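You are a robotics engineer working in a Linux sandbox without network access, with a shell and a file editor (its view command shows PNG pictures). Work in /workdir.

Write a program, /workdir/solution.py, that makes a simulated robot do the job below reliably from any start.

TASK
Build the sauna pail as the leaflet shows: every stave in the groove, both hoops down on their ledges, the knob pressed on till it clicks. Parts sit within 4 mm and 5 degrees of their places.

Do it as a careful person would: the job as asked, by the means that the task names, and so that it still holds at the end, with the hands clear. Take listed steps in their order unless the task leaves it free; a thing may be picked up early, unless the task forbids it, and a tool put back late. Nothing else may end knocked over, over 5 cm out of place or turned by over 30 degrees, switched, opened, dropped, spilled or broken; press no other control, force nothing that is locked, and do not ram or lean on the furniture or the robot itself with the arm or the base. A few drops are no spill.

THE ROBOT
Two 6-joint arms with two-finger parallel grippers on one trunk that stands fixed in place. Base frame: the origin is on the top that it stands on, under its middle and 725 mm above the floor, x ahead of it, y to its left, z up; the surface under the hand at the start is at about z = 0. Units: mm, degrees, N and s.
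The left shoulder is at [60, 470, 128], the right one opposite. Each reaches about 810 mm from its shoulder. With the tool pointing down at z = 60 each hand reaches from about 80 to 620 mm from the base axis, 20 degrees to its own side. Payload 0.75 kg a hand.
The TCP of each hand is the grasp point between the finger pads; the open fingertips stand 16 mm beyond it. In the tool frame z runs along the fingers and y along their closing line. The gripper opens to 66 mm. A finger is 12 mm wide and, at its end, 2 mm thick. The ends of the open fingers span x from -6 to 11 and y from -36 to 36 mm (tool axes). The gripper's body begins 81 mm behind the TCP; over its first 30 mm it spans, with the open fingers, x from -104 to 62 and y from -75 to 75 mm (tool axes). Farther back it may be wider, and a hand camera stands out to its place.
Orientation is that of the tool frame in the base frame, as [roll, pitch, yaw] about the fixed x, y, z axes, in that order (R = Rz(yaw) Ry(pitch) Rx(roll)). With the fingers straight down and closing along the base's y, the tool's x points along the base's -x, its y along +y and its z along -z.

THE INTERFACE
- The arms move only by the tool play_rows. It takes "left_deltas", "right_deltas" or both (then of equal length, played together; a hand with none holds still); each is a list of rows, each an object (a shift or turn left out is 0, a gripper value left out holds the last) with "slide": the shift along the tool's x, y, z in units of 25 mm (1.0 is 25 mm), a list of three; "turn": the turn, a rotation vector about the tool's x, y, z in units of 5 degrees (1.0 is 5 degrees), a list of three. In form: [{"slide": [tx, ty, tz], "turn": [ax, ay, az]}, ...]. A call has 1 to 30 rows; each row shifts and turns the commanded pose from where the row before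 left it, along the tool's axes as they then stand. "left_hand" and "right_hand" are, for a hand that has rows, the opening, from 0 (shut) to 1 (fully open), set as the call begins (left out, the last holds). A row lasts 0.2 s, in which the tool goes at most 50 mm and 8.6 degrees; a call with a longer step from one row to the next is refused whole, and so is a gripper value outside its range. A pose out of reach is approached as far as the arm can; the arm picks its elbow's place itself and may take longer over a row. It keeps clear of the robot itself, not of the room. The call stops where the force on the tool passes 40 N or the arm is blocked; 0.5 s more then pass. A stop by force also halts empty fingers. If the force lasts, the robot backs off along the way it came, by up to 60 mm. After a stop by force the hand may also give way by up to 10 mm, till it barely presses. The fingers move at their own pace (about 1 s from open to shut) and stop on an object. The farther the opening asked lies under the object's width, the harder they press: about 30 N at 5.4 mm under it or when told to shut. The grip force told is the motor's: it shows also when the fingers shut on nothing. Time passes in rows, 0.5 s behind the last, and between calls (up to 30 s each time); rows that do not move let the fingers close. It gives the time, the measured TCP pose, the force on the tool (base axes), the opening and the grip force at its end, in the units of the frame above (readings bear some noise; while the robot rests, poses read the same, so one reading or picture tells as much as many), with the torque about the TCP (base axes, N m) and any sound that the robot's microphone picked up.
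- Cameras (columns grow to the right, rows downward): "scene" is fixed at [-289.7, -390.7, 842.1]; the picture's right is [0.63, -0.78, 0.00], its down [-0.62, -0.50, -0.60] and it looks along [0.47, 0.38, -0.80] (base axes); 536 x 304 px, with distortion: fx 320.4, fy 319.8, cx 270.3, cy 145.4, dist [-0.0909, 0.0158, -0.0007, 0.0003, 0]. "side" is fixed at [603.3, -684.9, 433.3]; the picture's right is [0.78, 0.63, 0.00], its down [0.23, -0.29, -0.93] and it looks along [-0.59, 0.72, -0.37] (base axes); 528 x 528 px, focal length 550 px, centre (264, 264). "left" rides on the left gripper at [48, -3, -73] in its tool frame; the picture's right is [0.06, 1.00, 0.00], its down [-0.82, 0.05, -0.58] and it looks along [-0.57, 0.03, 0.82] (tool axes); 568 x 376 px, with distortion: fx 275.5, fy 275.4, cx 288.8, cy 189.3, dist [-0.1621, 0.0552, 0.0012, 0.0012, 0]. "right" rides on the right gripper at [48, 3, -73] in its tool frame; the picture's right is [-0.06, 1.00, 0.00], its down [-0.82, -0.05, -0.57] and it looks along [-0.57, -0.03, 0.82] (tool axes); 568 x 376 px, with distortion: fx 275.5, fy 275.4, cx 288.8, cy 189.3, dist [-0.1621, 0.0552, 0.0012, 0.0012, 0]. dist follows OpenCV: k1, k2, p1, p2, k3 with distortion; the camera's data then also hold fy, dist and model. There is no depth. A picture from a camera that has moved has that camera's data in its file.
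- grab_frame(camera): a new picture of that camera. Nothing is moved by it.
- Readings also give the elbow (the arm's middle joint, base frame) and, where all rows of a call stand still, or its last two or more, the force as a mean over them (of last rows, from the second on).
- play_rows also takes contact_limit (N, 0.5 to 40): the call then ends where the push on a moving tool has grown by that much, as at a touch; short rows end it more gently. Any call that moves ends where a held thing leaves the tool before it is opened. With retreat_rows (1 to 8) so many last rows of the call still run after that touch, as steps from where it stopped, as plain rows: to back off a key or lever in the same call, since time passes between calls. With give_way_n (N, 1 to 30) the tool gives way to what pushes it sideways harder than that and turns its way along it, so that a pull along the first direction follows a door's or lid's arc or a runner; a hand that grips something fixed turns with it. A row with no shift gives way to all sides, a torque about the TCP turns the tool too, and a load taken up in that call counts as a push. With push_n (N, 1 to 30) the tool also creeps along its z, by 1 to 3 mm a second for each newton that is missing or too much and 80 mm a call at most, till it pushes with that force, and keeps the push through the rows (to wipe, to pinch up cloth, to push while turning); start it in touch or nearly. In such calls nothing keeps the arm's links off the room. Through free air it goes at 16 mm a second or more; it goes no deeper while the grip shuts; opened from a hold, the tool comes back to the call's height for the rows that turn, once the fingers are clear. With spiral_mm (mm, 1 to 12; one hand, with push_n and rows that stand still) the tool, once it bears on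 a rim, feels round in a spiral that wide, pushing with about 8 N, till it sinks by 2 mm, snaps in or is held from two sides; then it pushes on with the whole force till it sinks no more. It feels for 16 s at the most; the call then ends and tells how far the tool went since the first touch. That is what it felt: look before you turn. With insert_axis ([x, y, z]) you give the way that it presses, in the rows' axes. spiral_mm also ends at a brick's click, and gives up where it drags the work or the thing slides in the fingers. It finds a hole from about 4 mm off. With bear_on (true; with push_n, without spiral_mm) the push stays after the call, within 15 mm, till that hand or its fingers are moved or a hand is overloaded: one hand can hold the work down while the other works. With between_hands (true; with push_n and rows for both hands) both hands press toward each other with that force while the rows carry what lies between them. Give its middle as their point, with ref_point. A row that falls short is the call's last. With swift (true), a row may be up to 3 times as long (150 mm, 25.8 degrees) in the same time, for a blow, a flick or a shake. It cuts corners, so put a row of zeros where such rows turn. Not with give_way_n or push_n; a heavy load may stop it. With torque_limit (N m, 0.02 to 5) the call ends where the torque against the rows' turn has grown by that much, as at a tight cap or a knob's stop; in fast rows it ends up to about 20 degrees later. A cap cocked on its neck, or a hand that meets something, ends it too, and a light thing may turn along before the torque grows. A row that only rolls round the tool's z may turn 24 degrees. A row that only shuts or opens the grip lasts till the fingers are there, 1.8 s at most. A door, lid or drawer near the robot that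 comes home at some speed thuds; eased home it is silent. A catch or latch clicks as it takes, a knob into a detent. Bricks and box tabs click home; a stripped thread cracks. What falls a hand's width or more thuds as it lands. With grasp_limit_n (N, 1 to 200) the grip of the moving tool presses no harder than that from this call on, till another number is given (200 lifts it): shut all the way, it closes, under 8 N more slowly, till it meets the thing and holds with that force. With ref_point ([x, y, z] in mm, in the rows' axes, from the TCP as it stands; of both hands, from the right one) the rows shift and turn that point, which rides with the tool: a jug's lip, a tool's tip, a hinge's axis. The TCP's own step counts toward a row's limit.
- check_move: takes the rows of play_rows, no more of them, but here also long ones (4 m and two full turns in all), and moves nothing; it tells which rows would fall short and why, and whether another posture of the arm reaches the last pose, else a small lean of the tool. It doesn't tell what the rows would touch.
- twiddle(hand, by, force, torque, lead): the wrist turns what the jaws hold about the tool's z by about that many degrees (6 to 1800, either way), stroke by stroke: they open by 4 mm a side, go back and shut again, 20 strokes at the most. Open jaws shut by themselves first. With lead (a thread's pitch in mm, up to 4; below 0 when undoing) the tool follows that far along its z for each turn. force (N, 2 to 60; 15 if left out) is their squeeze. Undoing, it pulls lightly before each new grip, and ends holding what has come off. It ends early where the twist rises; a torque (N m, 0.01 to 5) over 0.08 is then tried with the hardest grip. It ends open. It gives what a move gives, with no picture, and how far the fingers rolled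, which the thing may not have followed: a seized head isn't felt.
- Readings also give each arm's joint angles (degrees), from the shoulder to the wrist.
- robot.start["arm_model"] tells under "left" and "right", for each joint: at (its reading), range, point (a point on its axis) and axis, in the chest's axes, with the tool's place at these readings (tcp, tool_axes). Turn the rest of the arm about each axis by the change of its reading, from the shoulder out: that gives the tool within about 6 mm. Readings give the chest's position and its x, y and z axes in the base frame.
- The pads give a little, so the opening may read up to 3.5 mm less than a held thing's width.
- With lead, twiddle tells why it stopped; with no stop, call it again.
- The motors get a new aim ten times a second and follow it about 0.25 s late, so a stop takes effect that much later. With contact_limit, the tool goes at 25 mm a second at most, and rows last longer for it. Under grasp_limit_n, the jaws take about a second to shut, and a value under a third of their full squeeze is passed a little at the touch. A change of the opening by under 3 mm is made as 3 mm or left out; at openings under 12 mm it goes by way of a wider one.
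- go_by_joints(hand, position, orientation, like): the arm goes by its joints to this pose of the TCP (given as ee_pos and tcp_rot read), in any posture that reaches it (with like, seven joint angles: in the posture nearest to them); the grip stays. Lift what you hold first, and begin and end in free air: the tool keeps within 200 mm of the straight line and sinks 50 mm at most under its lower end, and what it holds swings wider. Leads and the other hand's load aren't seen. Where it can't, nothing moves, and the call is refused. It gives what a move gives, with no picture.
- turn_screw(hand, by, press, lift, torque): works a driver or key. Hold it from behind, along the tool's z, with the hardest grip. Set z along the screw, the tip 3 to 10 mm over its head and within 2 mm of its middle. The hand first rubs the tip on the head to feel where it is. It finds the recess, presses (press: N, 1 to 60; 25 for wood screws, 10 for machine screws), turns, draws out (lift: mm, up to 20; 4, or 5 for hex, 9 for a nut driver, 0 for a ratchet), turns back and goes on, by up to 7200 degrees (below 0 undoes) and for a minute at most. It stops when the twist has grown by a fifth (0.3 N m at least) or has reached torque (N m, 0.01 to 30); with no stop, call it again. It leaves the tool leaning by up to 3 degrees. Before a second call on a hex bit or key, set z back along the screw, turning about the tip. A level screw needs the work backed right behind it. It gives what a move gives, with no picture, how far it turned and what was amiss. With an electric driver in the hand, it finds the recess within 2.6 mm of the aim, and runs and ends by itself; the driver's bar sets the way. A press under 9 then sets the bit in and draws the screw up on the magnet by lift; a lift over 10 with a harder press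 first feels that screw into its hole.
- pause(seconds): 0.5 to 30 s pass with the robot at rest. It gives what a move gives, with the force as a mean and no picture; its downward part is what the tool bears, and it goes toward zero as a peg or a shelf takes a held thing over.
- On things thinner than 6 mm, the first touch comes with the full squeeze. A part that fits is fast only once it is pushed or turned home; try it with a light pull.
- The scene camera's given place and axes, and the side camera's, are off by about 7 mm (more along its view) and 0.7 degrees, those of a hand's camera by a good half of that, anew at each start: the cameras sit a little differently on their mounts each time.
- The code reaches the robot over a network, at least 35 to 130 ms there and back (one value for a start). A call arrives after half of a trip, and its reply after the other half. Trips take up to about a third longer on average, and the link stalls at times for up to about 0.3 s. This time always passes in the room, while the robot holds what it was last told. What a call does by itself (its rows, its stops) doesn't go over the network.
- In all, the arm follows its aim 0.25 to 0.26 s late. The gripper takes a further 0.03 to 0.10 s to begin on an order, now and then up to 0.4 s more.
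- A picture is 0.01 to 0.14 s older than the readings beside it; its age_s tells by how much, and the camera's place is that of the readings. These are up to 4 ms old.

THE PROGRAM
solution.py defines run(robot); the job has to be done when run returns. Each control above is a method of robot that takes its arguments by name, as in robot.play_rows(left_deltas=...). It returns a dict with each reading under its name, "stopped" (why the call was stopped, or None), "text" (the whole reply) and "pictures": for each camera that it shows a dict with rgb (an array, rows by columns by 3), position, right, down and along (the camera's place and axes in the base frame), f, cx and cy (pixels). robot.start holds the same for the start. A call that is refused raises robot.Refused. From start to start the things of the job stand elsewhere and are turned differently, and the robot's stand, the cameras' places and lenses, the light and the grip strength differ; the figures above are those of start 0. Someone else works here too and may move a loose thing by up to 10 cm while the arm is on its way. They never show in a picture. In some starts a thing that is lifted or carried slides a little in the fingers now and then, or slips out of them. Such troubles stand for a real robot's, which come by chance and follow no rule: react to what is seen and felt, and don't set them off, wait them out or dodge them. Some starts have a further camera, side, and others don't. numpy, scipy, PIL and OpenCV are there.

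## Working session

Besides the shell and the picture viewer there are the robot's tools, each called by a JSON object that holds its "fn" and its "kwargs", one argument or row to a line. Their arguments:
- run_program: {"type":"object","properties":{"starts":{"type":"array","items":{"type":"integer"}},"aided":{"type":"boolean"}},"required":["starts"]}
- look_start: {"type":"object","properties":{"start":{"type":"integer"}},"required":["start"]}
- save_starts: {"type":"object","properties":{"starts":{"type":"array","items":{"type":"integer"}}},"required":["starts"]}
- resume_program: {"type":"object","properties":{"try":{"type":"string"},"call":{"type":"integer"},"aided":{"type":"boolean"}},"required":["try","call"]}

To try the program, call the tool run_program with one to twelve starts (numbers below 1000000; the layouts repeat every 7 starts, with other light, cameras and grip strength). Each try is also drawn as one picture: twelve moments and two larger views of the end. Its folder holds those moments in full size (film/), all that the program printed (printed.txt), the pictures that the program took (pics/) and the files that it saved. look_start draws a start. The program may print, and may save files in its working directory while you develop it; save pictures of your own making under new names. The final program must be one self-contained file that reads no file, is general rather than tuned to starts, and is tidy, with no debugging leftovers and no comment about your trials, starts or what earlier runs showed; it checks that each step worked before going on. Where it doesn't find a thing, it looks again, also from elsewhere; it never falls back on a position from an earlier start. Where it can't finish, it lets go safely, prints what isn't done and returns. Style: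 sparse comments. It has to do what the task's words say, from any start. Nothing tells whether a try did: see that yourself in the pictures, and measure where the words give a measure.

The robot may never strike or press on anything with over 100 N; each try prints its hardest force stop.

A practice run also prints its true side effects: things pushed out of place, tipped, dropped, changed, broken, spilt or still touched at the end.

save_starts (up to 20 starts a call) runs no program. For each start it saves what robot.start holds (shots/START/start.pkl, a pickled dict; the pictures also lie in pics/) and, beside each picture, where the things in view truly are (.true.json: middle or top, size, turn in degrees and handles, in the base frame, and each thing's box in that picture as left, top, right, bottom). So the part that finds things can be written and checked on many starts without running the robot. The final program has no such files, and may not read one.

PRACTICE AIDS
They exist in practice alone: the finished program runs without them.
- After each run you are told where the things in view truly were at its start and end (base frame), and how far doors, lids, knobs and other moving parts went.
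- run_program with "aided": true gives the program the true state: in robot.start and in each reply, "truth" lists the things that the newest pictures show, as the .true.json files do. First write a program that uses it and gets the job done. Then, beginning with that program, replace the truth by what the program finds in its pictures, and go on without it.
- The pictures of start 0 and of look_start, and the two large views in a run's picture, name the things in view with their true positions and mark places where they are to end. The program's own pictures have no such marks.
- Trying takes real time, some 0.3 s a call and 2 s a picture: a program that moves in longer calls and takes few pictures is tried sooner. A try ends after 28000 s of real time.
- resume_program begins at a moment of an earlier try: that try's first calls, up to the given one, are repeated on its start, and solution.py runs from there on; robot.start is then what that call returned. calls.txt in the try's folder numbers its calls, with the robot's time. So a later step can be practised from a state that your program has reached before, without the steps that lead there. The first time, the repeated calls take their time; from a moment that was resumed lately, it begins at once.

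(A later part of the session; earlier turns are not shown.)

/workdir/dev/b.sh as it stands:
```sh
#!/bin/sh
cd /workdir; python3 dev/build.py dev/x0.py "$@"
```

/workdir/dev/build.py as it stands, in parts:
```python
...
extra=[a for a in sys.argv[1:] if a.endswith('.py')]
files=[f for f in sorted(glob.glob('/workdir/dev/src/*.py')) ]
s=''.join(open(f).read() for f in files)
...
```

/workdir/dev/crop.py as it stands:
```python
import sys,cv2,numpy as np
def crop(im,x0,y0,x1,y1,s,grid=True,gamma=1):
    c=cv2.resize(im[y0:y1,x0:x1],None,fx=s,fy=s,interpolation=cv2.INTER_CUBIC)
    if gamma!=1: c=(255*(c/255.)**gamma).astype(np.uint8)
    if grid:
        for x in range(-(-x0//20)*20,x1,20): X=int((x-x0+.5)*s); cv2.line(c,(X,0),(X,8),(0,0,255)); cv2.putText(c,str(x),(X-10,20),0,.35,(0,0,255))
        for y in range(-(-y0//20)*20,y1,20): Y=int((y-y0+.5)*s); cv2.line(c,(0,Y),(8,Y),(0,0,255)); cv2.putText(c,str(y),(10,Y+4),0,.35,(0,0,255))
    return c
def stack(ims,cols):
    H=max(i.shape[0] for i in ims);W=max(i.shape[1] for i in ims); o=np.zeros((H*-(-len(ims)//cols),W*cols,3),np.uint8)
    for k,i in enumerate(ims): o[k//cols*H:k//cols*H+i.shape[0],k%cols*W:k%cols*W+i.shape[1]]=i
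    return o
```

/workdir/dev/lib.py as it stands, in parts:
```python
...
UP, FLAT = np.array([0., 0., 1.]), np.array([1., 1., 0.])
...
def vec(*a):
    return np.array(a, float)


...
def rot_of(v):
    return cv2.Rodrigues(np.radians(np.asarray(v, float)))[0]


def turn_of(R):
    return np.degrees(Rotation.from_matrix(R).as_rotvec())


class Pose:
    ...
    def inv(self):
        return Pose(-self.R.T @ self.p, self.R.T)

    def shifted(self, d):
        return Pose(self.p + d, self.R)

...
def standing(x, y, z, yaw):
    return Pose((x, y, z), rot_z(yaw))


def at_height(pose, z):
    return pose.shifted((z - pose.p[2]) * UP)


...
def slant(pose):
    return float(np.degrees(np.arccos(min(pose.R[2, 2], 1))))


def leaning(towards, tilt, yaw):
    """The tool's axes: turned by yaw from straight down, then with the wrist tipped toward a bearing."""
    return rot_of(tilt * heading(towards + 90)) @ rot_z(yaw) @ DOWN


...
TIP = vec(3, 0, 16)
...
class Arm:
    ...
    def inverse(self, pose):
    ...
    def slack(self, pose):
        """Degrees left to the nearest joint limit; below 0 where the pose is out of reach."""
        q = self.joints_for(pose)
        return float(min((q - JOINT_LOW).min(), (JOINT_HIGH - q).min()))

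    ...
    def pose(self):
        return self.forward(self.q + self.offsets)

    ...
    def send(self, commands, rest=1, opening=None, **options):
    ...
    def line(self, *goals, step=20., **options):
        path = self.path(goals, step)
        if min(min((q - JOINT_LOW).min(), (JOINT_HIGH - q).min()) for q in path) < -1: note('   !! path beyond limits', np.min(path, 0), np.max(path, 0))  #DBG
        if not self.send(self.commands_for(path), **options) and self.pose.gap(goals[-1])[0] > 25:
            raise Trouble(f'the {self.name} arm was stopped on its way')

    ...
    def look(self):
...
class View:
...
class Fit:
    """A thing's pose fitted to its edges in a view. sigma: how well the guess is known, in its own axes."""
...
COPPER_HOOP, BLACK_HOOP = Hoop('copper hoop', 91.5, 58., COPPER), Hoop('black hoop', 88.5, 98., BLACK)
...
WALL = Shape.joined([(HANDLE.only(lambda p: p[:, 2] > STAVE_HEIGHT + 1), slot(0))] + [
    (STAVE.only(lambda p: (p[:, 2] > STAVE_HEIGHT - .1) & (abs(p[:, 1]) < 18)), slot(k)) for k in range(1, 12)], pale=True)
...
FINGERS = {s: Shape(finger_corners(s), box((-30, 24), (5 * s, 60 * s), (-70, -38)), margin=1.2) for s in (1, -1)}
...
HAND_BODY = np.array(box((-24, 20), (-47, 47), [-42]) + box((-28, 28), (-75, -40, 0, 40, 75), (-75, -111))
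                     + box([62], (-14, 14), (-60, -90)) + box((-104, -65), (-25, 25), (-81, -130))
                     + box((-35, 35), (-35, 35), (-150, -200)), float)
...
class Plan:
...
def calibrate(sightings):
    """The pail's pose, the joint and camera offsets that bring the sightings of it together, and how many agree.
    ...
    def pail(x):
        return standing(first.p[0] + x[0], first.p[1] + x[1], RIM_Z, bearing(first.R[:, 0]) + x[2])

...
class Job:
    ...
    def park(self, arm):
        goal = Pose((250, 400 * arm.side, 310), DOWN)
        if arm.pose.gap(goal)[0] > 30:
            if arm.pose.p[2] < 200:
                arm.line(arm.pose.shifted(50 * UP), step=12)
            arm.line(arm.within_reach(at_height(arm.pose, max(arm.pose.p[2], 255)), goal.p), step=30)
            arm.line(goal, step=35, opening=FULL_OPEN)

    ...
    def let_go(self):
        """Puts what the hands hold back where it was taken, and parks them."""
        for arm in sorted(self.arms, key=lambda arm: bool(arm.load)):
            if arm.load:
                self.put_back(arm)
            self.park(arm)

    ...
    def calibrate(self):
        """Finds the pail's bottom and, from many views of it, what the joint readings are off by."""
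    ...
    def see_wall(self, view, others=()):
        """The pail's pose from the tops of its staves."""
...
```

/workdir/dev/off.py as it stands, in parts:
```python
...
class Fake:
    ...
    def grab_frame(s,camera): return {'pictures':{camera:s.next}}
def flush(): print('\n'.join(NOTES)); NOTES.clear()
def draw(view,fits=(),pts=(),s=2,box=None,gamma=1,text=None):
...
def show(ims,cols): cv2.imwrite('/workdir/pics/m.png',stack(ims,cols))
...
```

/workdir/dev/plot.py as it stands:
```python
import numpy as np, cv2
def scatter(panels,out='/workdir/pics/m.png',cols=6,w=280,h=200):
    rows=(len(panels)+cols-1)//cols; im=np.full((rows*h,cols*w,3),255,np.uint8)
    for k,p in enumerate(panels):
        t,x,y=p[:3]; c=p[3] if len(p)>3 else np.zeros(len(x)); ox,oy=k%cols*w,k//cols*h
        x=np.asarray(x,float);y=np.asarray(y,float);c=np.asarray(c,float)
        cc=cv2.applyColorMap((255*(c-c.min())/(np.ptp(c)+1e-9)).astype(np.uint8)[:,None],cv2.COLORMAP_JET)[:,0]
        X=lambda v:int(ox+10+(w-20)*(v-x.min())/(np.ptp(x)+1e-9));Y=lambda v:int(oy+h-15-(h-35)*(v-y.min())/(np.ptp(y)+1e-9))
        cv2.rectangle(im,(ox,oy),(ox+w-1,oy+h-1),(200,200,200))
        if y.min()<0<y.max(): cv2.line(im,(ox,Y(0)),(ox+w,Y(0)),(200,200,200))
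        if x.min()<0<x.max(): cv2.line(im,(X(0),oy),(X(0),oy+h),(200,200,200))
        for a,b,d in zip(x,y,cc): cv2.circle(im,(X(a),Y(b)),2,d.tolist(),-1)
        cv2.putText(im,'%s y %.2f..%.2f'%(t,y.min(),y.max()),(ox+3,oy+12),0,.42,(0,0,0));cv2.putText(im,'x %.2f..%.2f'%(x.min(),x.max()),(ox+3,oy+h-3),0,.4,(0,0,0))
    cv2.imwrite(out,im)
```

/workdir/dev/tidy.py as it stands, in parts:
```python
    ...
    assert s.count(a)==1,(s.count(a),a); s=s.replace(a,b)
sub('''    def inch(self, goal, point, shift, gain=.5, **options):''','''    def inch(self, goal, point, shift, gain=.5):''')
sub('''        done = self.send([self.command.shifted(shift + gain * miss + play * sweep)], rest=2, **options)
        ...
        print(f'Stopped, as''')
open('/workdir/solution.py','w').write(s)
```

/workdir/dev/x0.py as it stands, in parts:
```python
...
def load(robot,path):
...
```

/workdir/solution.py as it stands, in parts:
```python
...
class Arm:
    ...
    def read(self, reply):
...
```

View /workdir/pics/m1.png

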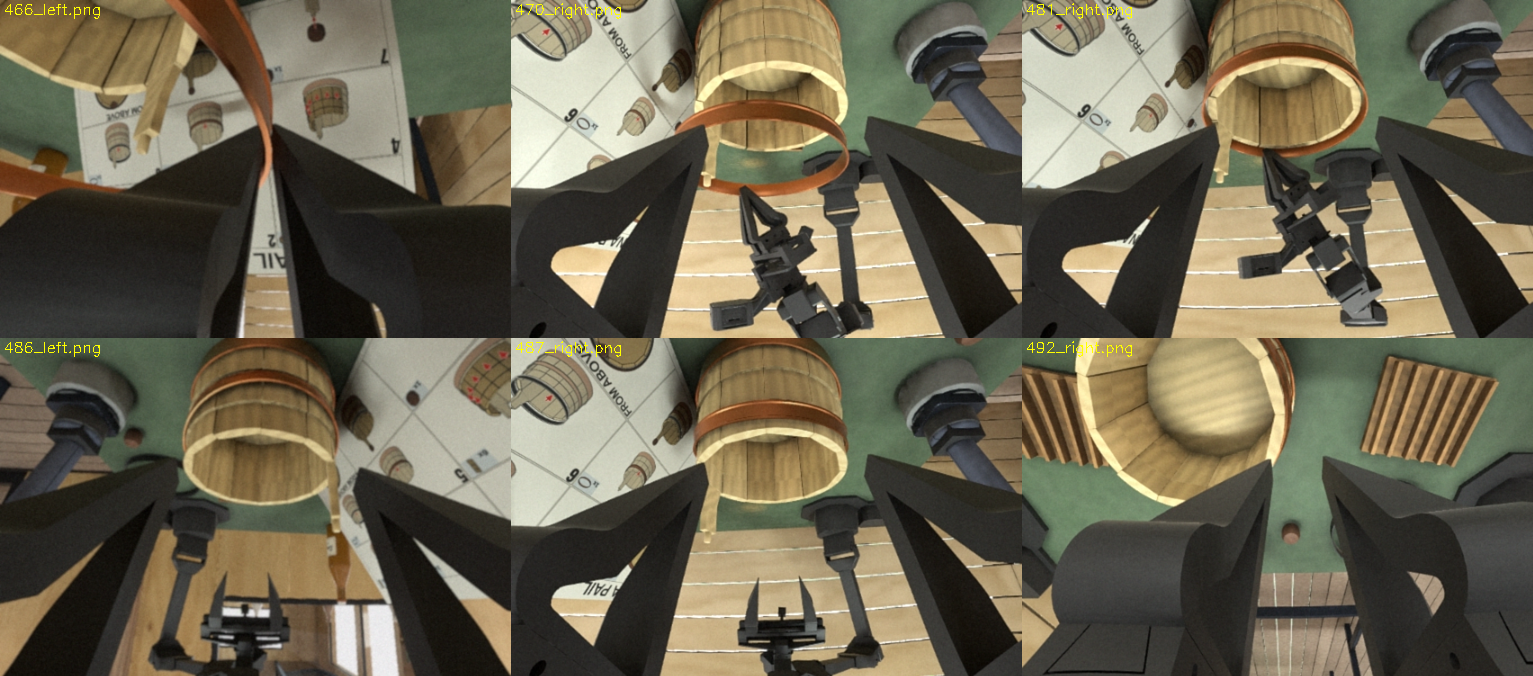

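View /workdir/pics/m.png

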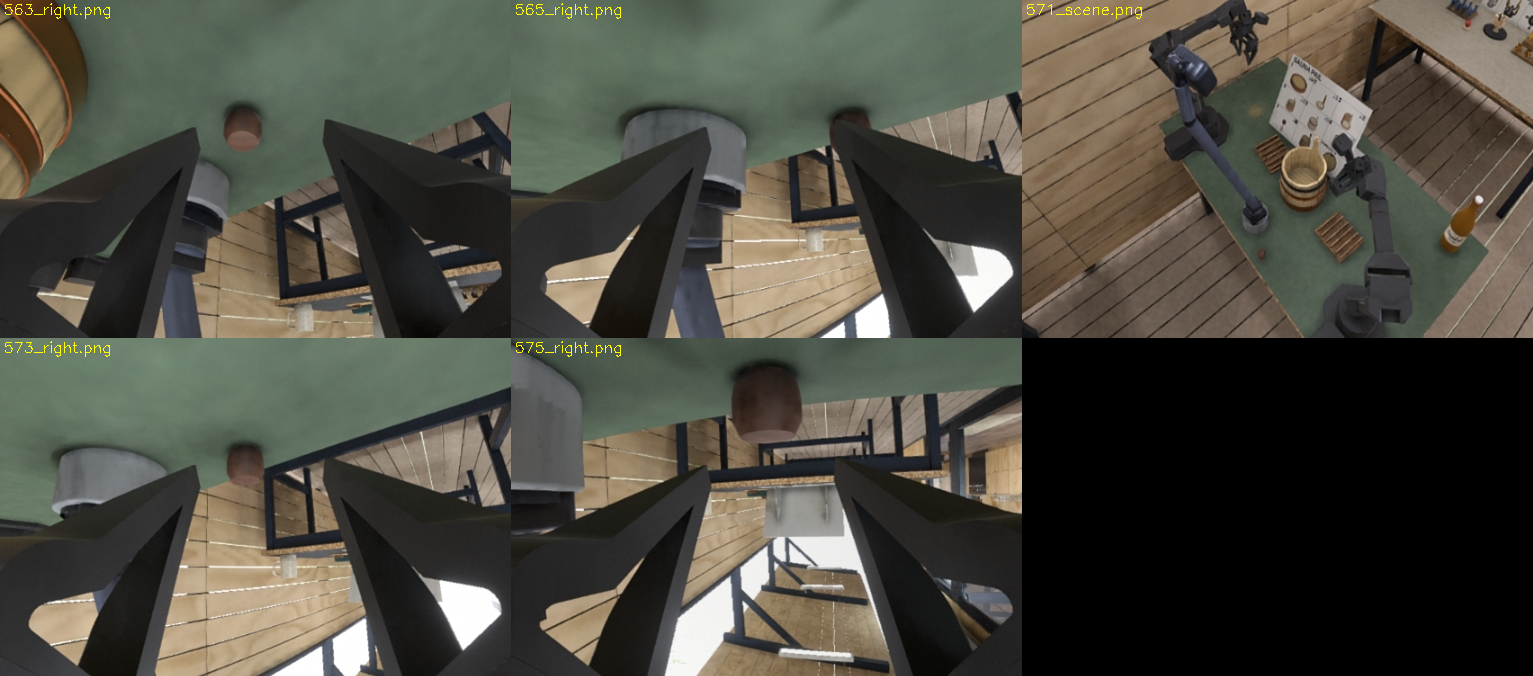

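```bash
cd /workdir/dev; cat > x8.py <<'E'


def run(robot):
    J=Job(robot); a=J.right
    print([ (j) for j in robot.start['arm_model']['right']['range']])
    def ask(T):
        d=a.reading.inv()@T
        r=robot.check_move(right_deltas=[{'slide':(d.p/25).tolist(),'turn':(turn_of(d.R)/5).tolist()}])
        return r['text'].replace('\n',' | ')[:420]
    for p,towards,tilt,yaw in [((-59,-118,20),0,0,0),((-59,-118,20),0,0,90),((-59,-118,20),0,0,180),((-59,-118,20),-15,30,165),((-59,-118,20),-15,45,165),((-59,-118,20),180,30,0),((20,-118,20),0,0,90),((100,-118,20),0,0,90),((100,-250,20),0,0,90),((-60,-250,20),0,0,90),((-60,-300,20),0,0,90),((100,-118,200),0,0,90)]:
        T=Pose(p,leaning(towards,tilt,yaw))
        print(p,towards,tilt,yaw,a.inverse(T).round(),'\n   ',ask(T))
E
./b.sh dev/x8.py
```

```text
(no output)
```

{"fn": "run_program", "kwargs": {
  "starts": [6],
  "aided": true
}}

```text
start 6: the program ran to its end; ended at 1 s after 12 calls; force stops 0; side effects: none; picture: runs/044_start6/film.png
truly, at the start (base frame, mm): pail bottom middle [162.0, -15.0, 16.0], turned -88.0 degrees; handle stave middle [264.0, 226.0, 111.0], turned -95.0 degrees; stave middle [260.0, 176.0, 76.0], turned -95.0 degrees; stave middle [256.0, 126.0, 76.0], turned -95.0 degrees; stave middle [204.0, 231.0, 76.0], turned -95.0 degrees; stave middle [200.0, 181.0, 76.0], turned -95.0 degrees; stave middle [196.0, 131.0, 76.0], turned -95.0 degrees; stave middle [238.0, -197.0, 76.0], turned -91.0 degrees; stave middle [238.0, -247.0, 76.0], turned -91.0 degrees; stave middle [237.0, -297.0, 76.0], turned -91.0 degrees; stave middle [178.0, -197.0, 76.0], turned -91.0 degrees; stave middle [178.0, -247.0, 76.0], turned -91.0 degrees; stave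 middle [177.0, -297.0, 76.0], turned -91.0 degrees; copper hoop middle [23.0, 238.0, 9.0], turned -97.0 degrees; black hoop middle [23.0, -262.0, 9.0], turned -93.0 degrees; grip knob middle [30.0, -118.0, 14.0], turned -83.0 degrees
truly, at the end (base frame, mm): pail bottom middle [162.0, -15.0, 16.0], turned -88.0 degrees; handle stave middle [264.0, 226.0, 111.0], turned -95.0 degrees; stave middle [260.0, 176.0, 76.0], turned -95.0 degrees; stave middle [256.0, 126.0, 76.0], turned -95.0 degrees; stave middle [204.0, 231.0, 76.0], turned -95.0 degrees; stave middle [200.0, 181.0, 76.0], turned -95.0 degrees; stave middle [196.0, 131.0, 76.0], turned -95.0 degrees; stave middle [238.0, -197.0, 76.0], turned -91.0 degrees; stave middle [238.0, -247.0, 76.0], turned -91.0 degrees; stave middle [237.0, -297.0, 76.0], turned -91.0 degrees; stave middle [178.0, -197.0, 76.0], turned -91.0 degrees; stave middle [178.0, -247.0, 76.0], turned -91.0 degrees; stave middle [177.0, -297.0, 76.0], turned -91.0 degrees; copper hoop middle [23.0, 238.0, 9.0], turned -97.0 degrees; black hoop middle [23.0, -262.0, 9.0], turned -93.0 degrees; grip knob middle [30.0, -118.0, 14.0], turned -83.0 degrees
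18, 20) 0 0 180 [109.  15. 113.   0.  52. -71.] 
    right hand would fall short: row 1 (row 1: the arm would meet the robot's body; short by 226.0 mm and 71.0 degrees; no clear posture reaches the last pose from here)
(-59, -118, 20) -15 30 165 [  94.   12.  124.   44.   42. -104.] 
    right hand would fall short: row 1 (row 1: the arm would meet the robot's body; short by 126.0 mm and 36.0 degrees; no clear posture reaches the last pose from here)
(-59, -118, 20) -15 45 165 [  87.   15.  128.   66.   49. -129.] 
    right hand would fall short: row 1 (row 1: the arm would meet the robot's body; short by 71.0 mm and 21.0 degrees; no clear posture reaches the last pose from here)
(-59, -118, 20) 180 30 0 [122.  24. 104. -27.  71. 135.] 
    right hand would fall short: row 1 (row 1: the arm would meet the robot's body; short by 283.0 mm and 15.0 degrees; no clear posture reaches the last pose from here)
(20, -118, 20) 0 0 90 [ 96.  12. 117.   0.  51.   6.] 
    right hand would fall short: row 1 (row 1: the arm would meet the robot's body; short by 145.0 mm and 26.0 degrees; no clear posture reaches the last pose from here)
(100, -118, 20) 0 0 90 [ 84.  12. 117.   0.  51.  -6.] 
    right hand would fall short: row 1 (row 1: the arm would meet the robot's body; short by 56.0 mm and 11.0 degrees; no clear posture reaches the last pose from here; it does with the tool turned by [0.0, 15.0, 0.0] degrees about the base axes)
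(100, -250, 20) 0 0 90 [ 80.  -9. 144.   0.  45. -10.] 
    right hand would fall short: row 1 (row 1: the arm would meet the robot's body; short by 15.0 mm and 3.0 degrees; no clear posture reaches the last pose from here; it does with the tool turned by [-11.0, 11.0, 0.0] degrees about the base axes)
(-60, -250, 20) 0 0 90 [119.  -4. 139.   0.  45.  29.] 
    right hand would fall short: row 1 (row 1: the arm would meet the robot's body; short by 189.0 mm and 32.0 degrees; no clear posture reaches the last pose from here)
(-60, -300, 20) 0 0 90 [125. -12. 147.   0.  44.  35.] 
    right hand would fall short: row 1 (row 1: the arm would meet the robot's body; short by 179.0 mm and 31.0 degrees; no clear posture reaches the last pose from here)
(100, -118, 200) 0 0 90 [84. -1. 96.  0. 84. -6.] 
    right hand would fall short: row 1 (row 1: the arm would meet the robot's body; short by 51.0 mm and 11.0 degrees; no clear posture reaches the last pose from here; it does with the tool turned by [0.0, 15.0, 0.0] degrees about the base axes)
```

```bash
cd /workdir/dev; ./b.sh; cat >> off.py <<'E'
def file_view(run,n,state):
    """A picture of a final-build run, with the calibration of a saved state."""
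    import glob,json
    f=glob.glob('/workdir/runs/%s/pics/%s_*.png'%(run,n))[0]; pic=json.load(open(f[:-3]+'json')); pic['rgb']=cv2.imread(f)[...,::-1]
    R=Fake(0); J=load(R,'/workdir/runs/'+state); arm=getattr(J,f.split('_')[-1][:-4]); v=View(pic)
    v.q=arm.q=arm.inverse(v.pose@arm.stated_mount.inv()); v.pose=arm.pose@arm.mount
    return J,arm,v
E
cat > p2.py <<'E'
from off import *
J,arm,v=file_view('042_start105',492,'043_start105/state_step4.pkl')
v.fingers=[(FINGERS[s],arm.pose@Pose((0,s*10,0))) for s in (1,-1)]
print(J.pail.p); J.pail=standing(240,-2,32,17)
hoop=Pose((240,0,87),rot_of(vec(-11,0,0)))
fits=[]
for others in ([],[(COPPER_HOOP,hoop)]):
    f=Fit(v,[WALL],J.pail,(4,4,2,.4,.4,1.5),others,reaches=(6,4,2.5,1.5)); print(f.share,f.count,f.pose.p); fits.append(f)
    try: print(J.see_wall(v,others).p)
    except Trouble as t: print(t)
flush()
show([draw(v,[fits[0]],[J.pail(WALL.rows[::5,0])],s=2.4,box=(0,0,400,260))],1)
E
python3 p2.py; cd ../runs; grep -h "lifted" 03[6-9]*/notes.txt 04[01]*/notes.txt | awk '{printf "%s/%s ", $2,$4}' | fold -w 200; echo; grep -l "has slid" 0*/notes.txt
```

```text
[233.88  -0.21  32.05]
0.5423728813559322 96 [230.65  -1.09  29.32]
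the pail was not found
0.5423728813559322 96 [230.65  -1.09  29.32]
the pail was not found
   wall 0.54 96 [232.67   1.79 131.26] [-1.44  1.36 16.54] +- [0.2  0.1  0.43]
   wall 0.54 94 [232.79   1.8  131.5 ] [-1.53  1.42 16.21] +- [0.19 0.1  0.41]
   wall 0.54 95 [232.78   1.78 131.58] [-1.55  1.36 16.32] +- [0.19 0.1  0.4 ]
   wall 0.54 96 [232.67   1.79 131.26] [-1.44  1.36 16.54] +- [0.2  0.1  0.43]
   wall 0.54 94 [232.79   1.8  131.5 ] [-1.53  1.42 16.21] +- [0.19 0.1  0.41]
   wall 0.54 95 [232.78   1.78 131.58] [-1.55  1.36 16.32] +- [0.19 0.1  0.4 ]
0.87/-1.47 0.92/-0.87 0.86/1.13 0.80/0.77 0.93/-1.82 0.50/4.04 0.84/1.02 0.97/-0.39 0.82/0.48 0.97/-0.19 0.84/-0.13 0.98/0.10 0.88/0.04 0.98/-1.22 0.95/-0.33 0.98/-0.36 0.83/1.30 0.81/0.62 0.73/0.88 0
.71/4.32 0.80/0.53 0.96/-1.40 0.77/1.82 1.00/-0.22 0.93/-1.37 0.86/1.30 0.93/-0.22 0.98/-0.93 0.93/0.89 0.85/0.70 0.98/0.20 0.87/-0.12 0.94/-0.63 0.92/-2.99 0.96/0.14 0.94/-0.22 0.98/0.30 0.95/0.70 0.
92/-0.74 0.89/-0.90 0.55/1.77 0.88/1.14 0.96/-0.62 0.86/0.56 0.97/0.39 0.83/-0.07 0.98/-0.20 0.86/-1.14 0.98/-0.25 0.91/0.35 1.00/0.09 0.91/1.53 0.88/-0.72 0.87/0.04 0.89/-1.55 0.95/1.39 1.00/-0.63 0.
87/-1.55 0.96/-0.00 0.84/-5.07 0.88/1.29 0.98/-0.60 0.85/-0.41 0.98/-0.75 0.73/0.60 1.00/-0.18 0.81/1.35 0.76/0.41 0.86/-1.37 0.98/0.00 0.87/1.26 1.00/-0.69 0.79/0.17 1.00/-0.39 0.88/-1.71 0.96/0.07 0
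.85/-0.66 0.97/-1.05 0.94/-0.13 1.00/-1.32 0.84/1.32 0.90/-0.67 0.78/-1.27 0.62/2.16 0.87/-0.11 1.00/-0.41 0.89/0.12 0.94/-0.03 0.88/-0.78 0.96/-0.42 0.78/-1.38 1.00/-0.87 0.98/-0.21 0.98/-0.17 0.82/0
.69 0.93/-0.19 0.85/-0.00 0.56/1.04 
040_start46/notes.txt
043_start105/notes.txt
```

View /workdir/pics/m.png

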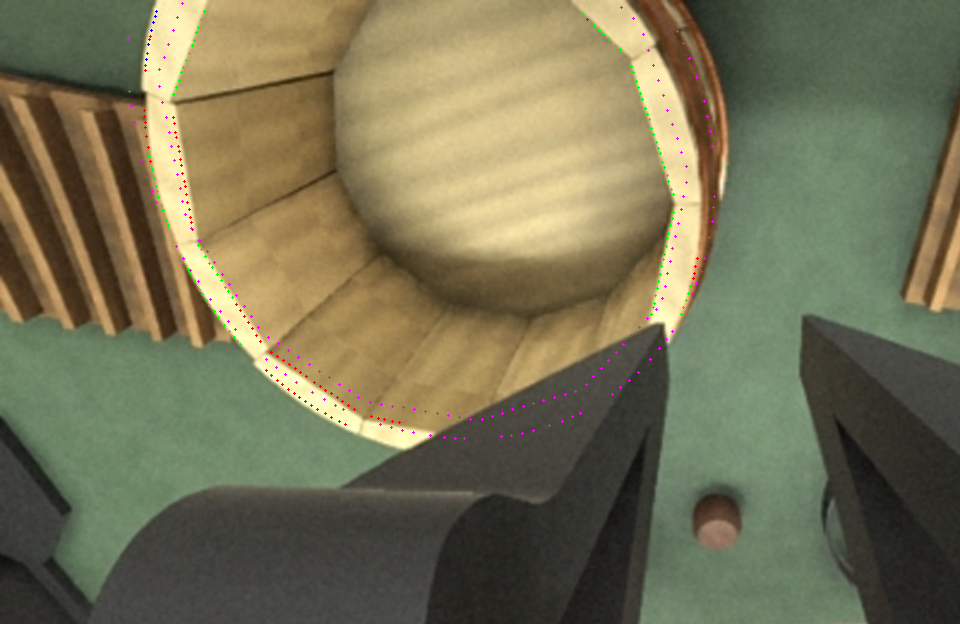

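```bash
cd /workdir/dev; cat > x8.py <<'E'


def run(robot):
    J=Job(robot); J.calibrate(); a=J.right
    for tilt in (56,62,68,74):
        T=Pose((400,-400,0),leaning(200,tilt,20))
        a.line(at_height(T,200),step=25); a.line(at_height(T,70),step=10,rest=2)
        z0=a.pose.p[2]; out=[]
        for i in range(24):
            a.send([a.command.shifted(-3*UP)],rest=2)
            out.append('%.1f/%.1f/%.0f'%(a.pose.p[2],180-slant(a.pose),a.force[2]))
            if a.pose.p[2]>z0-3*(i+1)+8 or a.pose(TIP)[2]<6: break
        print(tilt,a.slack(T).__round__(),' '.join(out[-9:]),'cam',a.pose(a.mount.p)[2].round(1),'body',a.pose(HAND_BODY)[:,2].min().round(1), a.mount.p.round(1))
        if tilt==68:
            v=robot.grab_frame(camera='scene')
            J.left.line(Pose((380,-50,150),leaning(90,55,-90)),step=30); J.left.look(); J.park(J.left)
        a.line(at_height(T,120),step=10)
    J.let_go()
E
./b.sh dev/x8.py
```

```text
(no output)
```

{"fn": "run_program", "kwargs": {
  "starts": [6],
  "aided": true
}}

```text
start 6: the program ran to its end; ended at 241 s after 135 calls; force stops 0; side effects: none; picture: runs/045_start6/film.png
truly, at the start (base frame, mm): pail bottom middle [162.0, -15.0, 16.0], turned -88.0 degrees; handle stave middle [264.0, 226.0, 111.0], turned -95.0 degrees; stave middle [260.0, 176.0, 76.0], turned -95.0 degrees; stave middle [256.0, 126.0, 76.0], turned -95.0 degrees; stave middle [204.0, 231.0, 76.0], turned -95.0 degrees; stave middle [200.0, 181.0, 76.0], turned -95.0 degrees; stave middle [196.0, 131.0, 76.0], turned -95.0 degrees; stave middle [238.0, -197.0, 76.0], turned -91.0 degrees; stave middle [238.0, -247.0, 76.0], turned -91.0 degrees; stave middle [237.0, -297.0, 76.0], turned -91.0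 degrees; stave middle [178.0, -197.0, 76.0], turned -91.0 degrees; stave middle [178.0, -247.0, 76.0], turned -91.0 degrees; stave middle [177.0, -297.0, 76.0], turned -91.0 degrees; copper hoop middle [23.0, 238.0, 9.0], turned -97.0 degrees; black hoop middle [23.0, -262.0, 9.0], turned -93.0 degrees; grip knob middle [30.0, -118.0, 14.0], turned -83.0 degrees
truly, at the end (base frame, mm): pail bottom middle [162.0, -15.0, 16.0], turned -88.0 degrees; handle stave middle [264.0, 226.0, 111.0], turned -95.0 degrees; stave middle [260.0, 176.0, 76.0], turned -95.0 degrees; stave middle [256.0, 126.0, 76.0], turned -95.0 degrees; stave middle [204.0, 231.0, 76.0], turned -95.0 degrees; stave middle [200.0, 181.0, 76.0], turned -95.0 degrees; stave middle [196.0, 131.0, 76.0], turned -95.0 degrees; stave middle [238.0, -197.0, 76.0], turned -91.0 degrees; stave middle [238.0, -247.0, 76.0], turned -91.0 degrees; stave middle [237.0, -297.0, 76.0], turned -91.0 degrees; stave middle [178.0, -197.0, 76.0], turned -91.0 degrees; stave middle [178.0, -247.0, 76.0], turned -91.0 degrees; stave middle [177.0, -297.0, 76.0], turned -91.0 degrees; copper hoop middle [23.0, 238.0, 9.0], turned -97.0 degrees; black hoop middle [23.0, -262.0, 9.0], turned -93.0 degrees; grip knob middle [30.0, -118.0, 14.0], turned -83.0 degrees
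56 -4 39.1/56.2/8 35.6/56.2/9 32.9/56.2/9 28.9/56.0/8 27.1/56.2/8 23.2/56.2/9 20.4/56.2/9 17.6/56.1/9 15.5/56.3/10 cam 17.0 body -3.0 [ 48.7   2.9 -75.8]
62 -7 40.6/62.2/9 37.6/62.3/9 34.2/62.2/9 31.7/62.3/9 28.9/62.3/9 25.7/62.2/10 22.6/62.2/9 19.3/62.2/9 15.9/62.1/9 cam 8.3 body -11.0 [ 48.7   2.9 -75.8]
68 -9 41.0/68.1/9 37.4/68.0/10 35.2/67.8/10 32.4/67.7/10 28.4/67.5/10 28.5/67.6/6 26.5/67.4/10 24.5/67.4/13 25.4/68.0/24 cam 8.8 body -10.0 [ 48.7   2.9 -75.8]
74 -7 59.9/74.3/10 56.8/74.3/9 56.9/74.3/8 54.5/74.1/9 51.0/74.2/10 48.6/74.1/10 48.8/74.1/10 46.5/73.9/11 44.5/73.9/11 cam 18.9 body 1.2 [ 48.7   2.9 -75.8]
Traceback (most recent call last):
  File "solution.py", line 1692, in run
    _run(Counted())
    ~~~~^^^^^^^^^^^
  File "solution.py", line 1674, in run
    J.let_go()
    ~~~~~~~~^^
  File "solution.py", line 941, in let_go
    self.park(arm)
    ~~~~~~~~~^^^^^
  File "solution.py", line 918, in park
    arm.line(goal, step=35, opening=FULL_OPEN)
    ~~~~~~~~^^^^^^^^^^^^^^^^^^^^^^^^^^^^^^^^^^
  File "solution.py", line 294, in line
    raise Trouble(f'the {self.name} arm was stopped on its way')
<run_path>.Trouble: the right arm was stopped on its way
```

```bash
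cd /workdir/dev; grep -n "def take_hoop" -A26 src/60_hoops.py | tail -12; grep -n "def see_wall" -A14 src/60_hoops.py; sed -n 1,58p src/70_knob.py; grep -n "def see_held" -A9 src/50_cell.py;  grep -n "def attempt" -A13 src/50_cell.py
```

```text
87-        note('   lifted', fit.share, fit.count, sunk, turn_of(arm.held.R.T @ fit.pose.R))  #DBG
88-        if fit.share > .6:
89-            arm.load.pose = arm.pose.inv() @ fit.pose
90-            if sunk < -5:
91-                raise Trouble(f'the {hoop.name} has slid in the fingers')
92-
93-    def set_hoop(self, arm, hoop, towards):
94-        eye = self.other(arm)
95-
96-        def tool(z, far, tilt, wide=0.):
97-            """With the hoop shifted away from the hand, tilted down that way, and held wide of the handle."""
98-            place = self.pail(vec(wide, 0, z - RIM_Z)) - far * heading(towards)
10:    def see_wall(self, view, others=()):
11-        """The pail's pose from the tops of its staves."""
12-        for spans in ((), (40,), (110, 12)):
13-            pose = level(self.pail, RIM_Z)
14-            for span in spans:
15-                pose = slid(view, WALL, pose, span, others, turns=(-6, -3, 0, 3, 6))
16-            fit = Fit(view, [WALL], pose, (4, 4, 2, .4, .4, 1.5), others, reaches=(6, 4, 2.5, 1.5))
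17-            note('   wall', fit.share, fit.count, fit.pose(vec(0, 0, TOP_Z - RIM_Z)), turn_of(fit.pose.R), '+-', fit.doubt((0, 0, 102)))  #DBG
18-            if fit.share > .6 and fit.count > 35:
19-                return fit.pose
20-        raise Trouble('the pail was not found')
21-
22-    def hoop_on_pail(self, hoop):
23-        """The hoop's pose if it lies round the staves. Each hand sees how high the side that faces it is."""
24-        tilts, points = range(-14, 15, 2), []

    # ------------------------------------------------------------ knob

    def plan_knob(self, middle):
        """The arm and the tool's pose to take the knob with."""
        options = []
        for arm, towards, tilt in itertools.product(self.arms, range(-90, 91, 5), range(28, 66, 2)):
            tool = Pose((*middle[:2], 14), leaning(towards, tilt, towards - 180)) @ Pose((-3, 0, -7))
            options.append((self.strain(arm, tool, tool.shifted(40 * UP), tool @ Pose((0, 0, -30)), opening=50) + tilt, arm, tool))
        cost, arm, tool = min(options, key=lambda option: option[0])
        note('== knob', cost, arm.name, bearing(-tool.R[:, 2]), 180 - slant(tool), arm.slack(tool))  #DBG
        return arm, tool

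    def find_knob(self):
        hiding = [(BULK, self.pail)]
        expected = self.pail_at_first.p + (-170, -100, 0)
        spotted, _ = spot_knob(self.scene(), expected, 260, hiding)
        note('scene knob', spotted)  #DBG
        for middle in (spotted, expected, expected + (50, -130, 0), expected + (170, -90, 0), expected + (0, 220, 0)):
            middle = middle * FLAT
            arm = self.left if middle[1] > 0 else self.right
            goals = (self.vantage(arm, middle, leaning(towards * arm.side, tilt, towards * arm.side - 180), 210, 14)
                     for tilt in range(10, 60, 3) for towards in (35, 60, 90))
            goal = next((goal for goal in goals if not self.strain(arm, goal)), None)
            if goal:
                self.park(self.other(arm))
                arm.line(arm.within_reach(at_height(arm.pose, 250), goal.p), at_height(goal, 250), goal,
                         step=30, rest=2, opening=50)
                fit = fit_knob(arm.look(), middle, 110, hiding)
                if fit:
                    return arm, level(fit.pose, 0)
        raise Trouble('the knob was not found')

    def take_knob(self):
        finder, pose = self.find_knob()
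        arm, tool = self.plan_knob(pose.p)
        grip, near = pose.inv() @ tool, (tool @ Pose((0, 0, -15))).shifted(30 * UP)
        if arm is not finder:
            self.park(finder)
            arm.line(at_height(near, 250), step=30, opening=50)
        arm.line(near, step=15, rest=2)
        fit = Fit(arm.look(), [KNOB], pose, (3, 3, 1.5, .3, .3, .01), reaches=(12, 7, 3, 2))
        note('   near', fit.share, fit.count, fit.pose.p - pose.p, '+-', fit.doubt())  #DBG
        if fit.share < .5:
            raise Trouble('the knob is not where it was')
        pose = level(fit.pose, fit.pose.p[2])
        arm.lower(pose @ grip, vec(3, 0, 7), (20, 13, 6, 0))
        arm.grasp(KNOB, pose, 22, 36)
        arm.load.pose = arm.load.pose.shifted(-arm.load.pose(vec(0, 0, 14)) * (0, 1, 0))
        arm.line(arm.pose.shifted(40 * UP), step=8)
        return arm

    def set_knob(self, arm):
        peg = nominal = level(self.pail, RIM_Z) @ slot(0) @ Pose((PEG_X, 0, PEG_Z))

        def tool(height, aside=(0, 0, 0)):
            yaw = 125 * arm.side - bearing(peg.R[:, 0]) - bearing(-arm.load.pose.R[2])
            return arm.holding_at(peg @ Pose(height * UP + aside, rot_z(yaw)))
273:    def see_held(self, arm, view, slips=STAVE_SLIPS):
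274-        """Finds how the stave sits in the fingers now."""
275-        before = arm.load.pose  #DBG
276-        fit = refit(view, arm.load.shape, arm.held, arm.load.pose.inv()(TIP), slips, (1, 1.5, 2, 1, .7, 1), above=RIM_Z + 3)
277-        if fit.share > .4:
278-            arm.load.pose = arm.pose.inv() @ fit.pose
279-        note('   in hand', fit.share, fit.count, (before.inv() @ arm.load.pose).p, turn_of(before.R.T @ arm.load.pose.R), '+-', fit.doubt((0, 0, -105)))  #DBG
280-
281-    def see_placed(self, view, k, held=()):
282-        shape, pose = self.placed[k]
69:    def attempt(self, step, *args, tries=4):
70-        for left in reversed(range(tries)):
71-            try:
72-                return step(*args)
73-            except Trouble as trouble:
74-                note('   TROUBLE', trouble)  #DBG
75-                if not left:
76-                    raise
77-                print(f'Trying again, as {trouble}.')
78-                self.let_go()
79-
80-    def vantage(self, arm, target, axes, distance, above=12.):
81-        """The tool's pose from which its camera sees the target, so many degrees above the picture's middle."""
82-        camera = axes @ arm.mount.R
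```

```bash
cd /workdir/dev; python3 - <<'E'
import glob,re
t=open('tidy.py').read()
body=t[t.index("sub('''    def inch"):t.index("open('/workdir/solution.py','w')")]
files={f:open(f).read() for f in sorted(glob.glob('/workdir/dev/src/*.py'))}
def sub(a,b):
    hit=[f for f in files if a in files[f]]
    if len(hit)!=1: print('MISS',repr(a[:90])); return
    files[hit[0]]=files[hit[0]].replace(a,b,1)
exec(body)
for f,s in files.items(): open(f,'w').write(s)
E
grep -n "spread\|outlines\b.*=" src/*.py | cut -c1-200; grep -n "== slot" -B4 -A3 src/50_cell.py; grep -n "== hoop" -B3 -A2 src/60_hoops.py; tail -5 src/60_hoops.py; grep -n "nearer\|sight, across" -A2 src/60_hoops.py
```

```text
MISS '        done = self.send([self.command.shifted(shift + gain * miss + play * sweep)], rest='
MISS '            pose = fit.pose.shifted(sight * ((arm.pose(TIP) - fit.pose(hoop.pinch + 10 * U'
MISS '            options.append((pick[0] + put[0] + tilt, side, tilt, turned[pick[1]], grip, pu'
MISS '            options.append((self.strain(arm, tool, tool.shifted(40 * UP), tool @ Pose((0, '
MISS "ledge')\n\n\n    # ------------------------------------------------------------ knob"
src/20_view.py:182:            outlines = [Outline(view, shape, guess.nudged(x), others, above) for shape in shapes]
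src/20_view.py:197:        if hasattr(view, 'n'): LOG.append(dict(kind='fit', n=view.n, uv=np.concatenate([view.project(self.pose(o.points)) for o in outlines]), miss=misses(x), weight=weight, pose=(s
src/20_view.py:201:        return np.sqrt(np.diag(J @ self.spread @ J.T))  #DBG
src/40_find.py:178:    for i, arm in enumerate(arms): note('  ', arm.name, x[3 + 12 * i:][:12], '+-', np.sqrt(np.diag(spread))[3 + 12 * i:][:6])  #DBG
248-                    cost = (abs(tilt - 10) + 8 * ((k + side) % 12 in self.placed) + 40 * max(.6 - both, 0)
249-                            + 50 * crowded + 8 * max(2 - slack, 0) + side * (tool.p[0] - self.racks[arm].p[0]) / 30)
250-                    options.append((cost, both, item, grip))
251-        _, slack, item, grip = min(options, key=lambda option: option[0])
252:        note('== slot', k, arm.name, 'side', side, 'tilt', tilt, 'slack', slack, item[1].p)  #DBG
253-        if slack < -.5:
254-            raise Trouble(f'slot {k} is out of reach')
255-        return item, grip
66-                       + abs(a - 90) / 3, a * arm.side) for a in range(60, 131, 10))
67-            options.append((pick[0] + put[0] + tilt, side, tilt, turned[pick[1]], grip, put[1]))
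68-        best = min(options, key=lambda option: option[0])
69:        note('== hoop', best[:3], bearing(best[3].R[:, 0]), best[5])  #DBG
70-        return best[3:]
71-
            save(self, 'askew', pose=pose)  #DBG
            self.ease_hoop(hoop, pose)
            pose = self.hoop_on_pail(hoop)
        raise Trouble(f'the {hoop.name} does not go down on its ledge')

106:            sight, across = fit.pose.p - view.pose.p, arm.pose.R[:, 1]
107-            pose = fit.pose.shifted(sight * ((arm.pose(TIP) - fit.pose(hoop.pinch + 10 * UP)) @ across) / (sight @ across))
108-            note('   hoop', fit.share, fit.count, rot_z(-towards) @ (pose.p - self.pail(vec(0, 0, TOP_Z - RIM_Z))), 'tilt', turn_of(rot_z(-towards) @ pose.R), 'slid', (pose.p - fit.pose.p) @ unit(sight), 'moved', (arm.held.inv() @ pose)(hoop.pinch) - hoop.pinch)  #DBG
```

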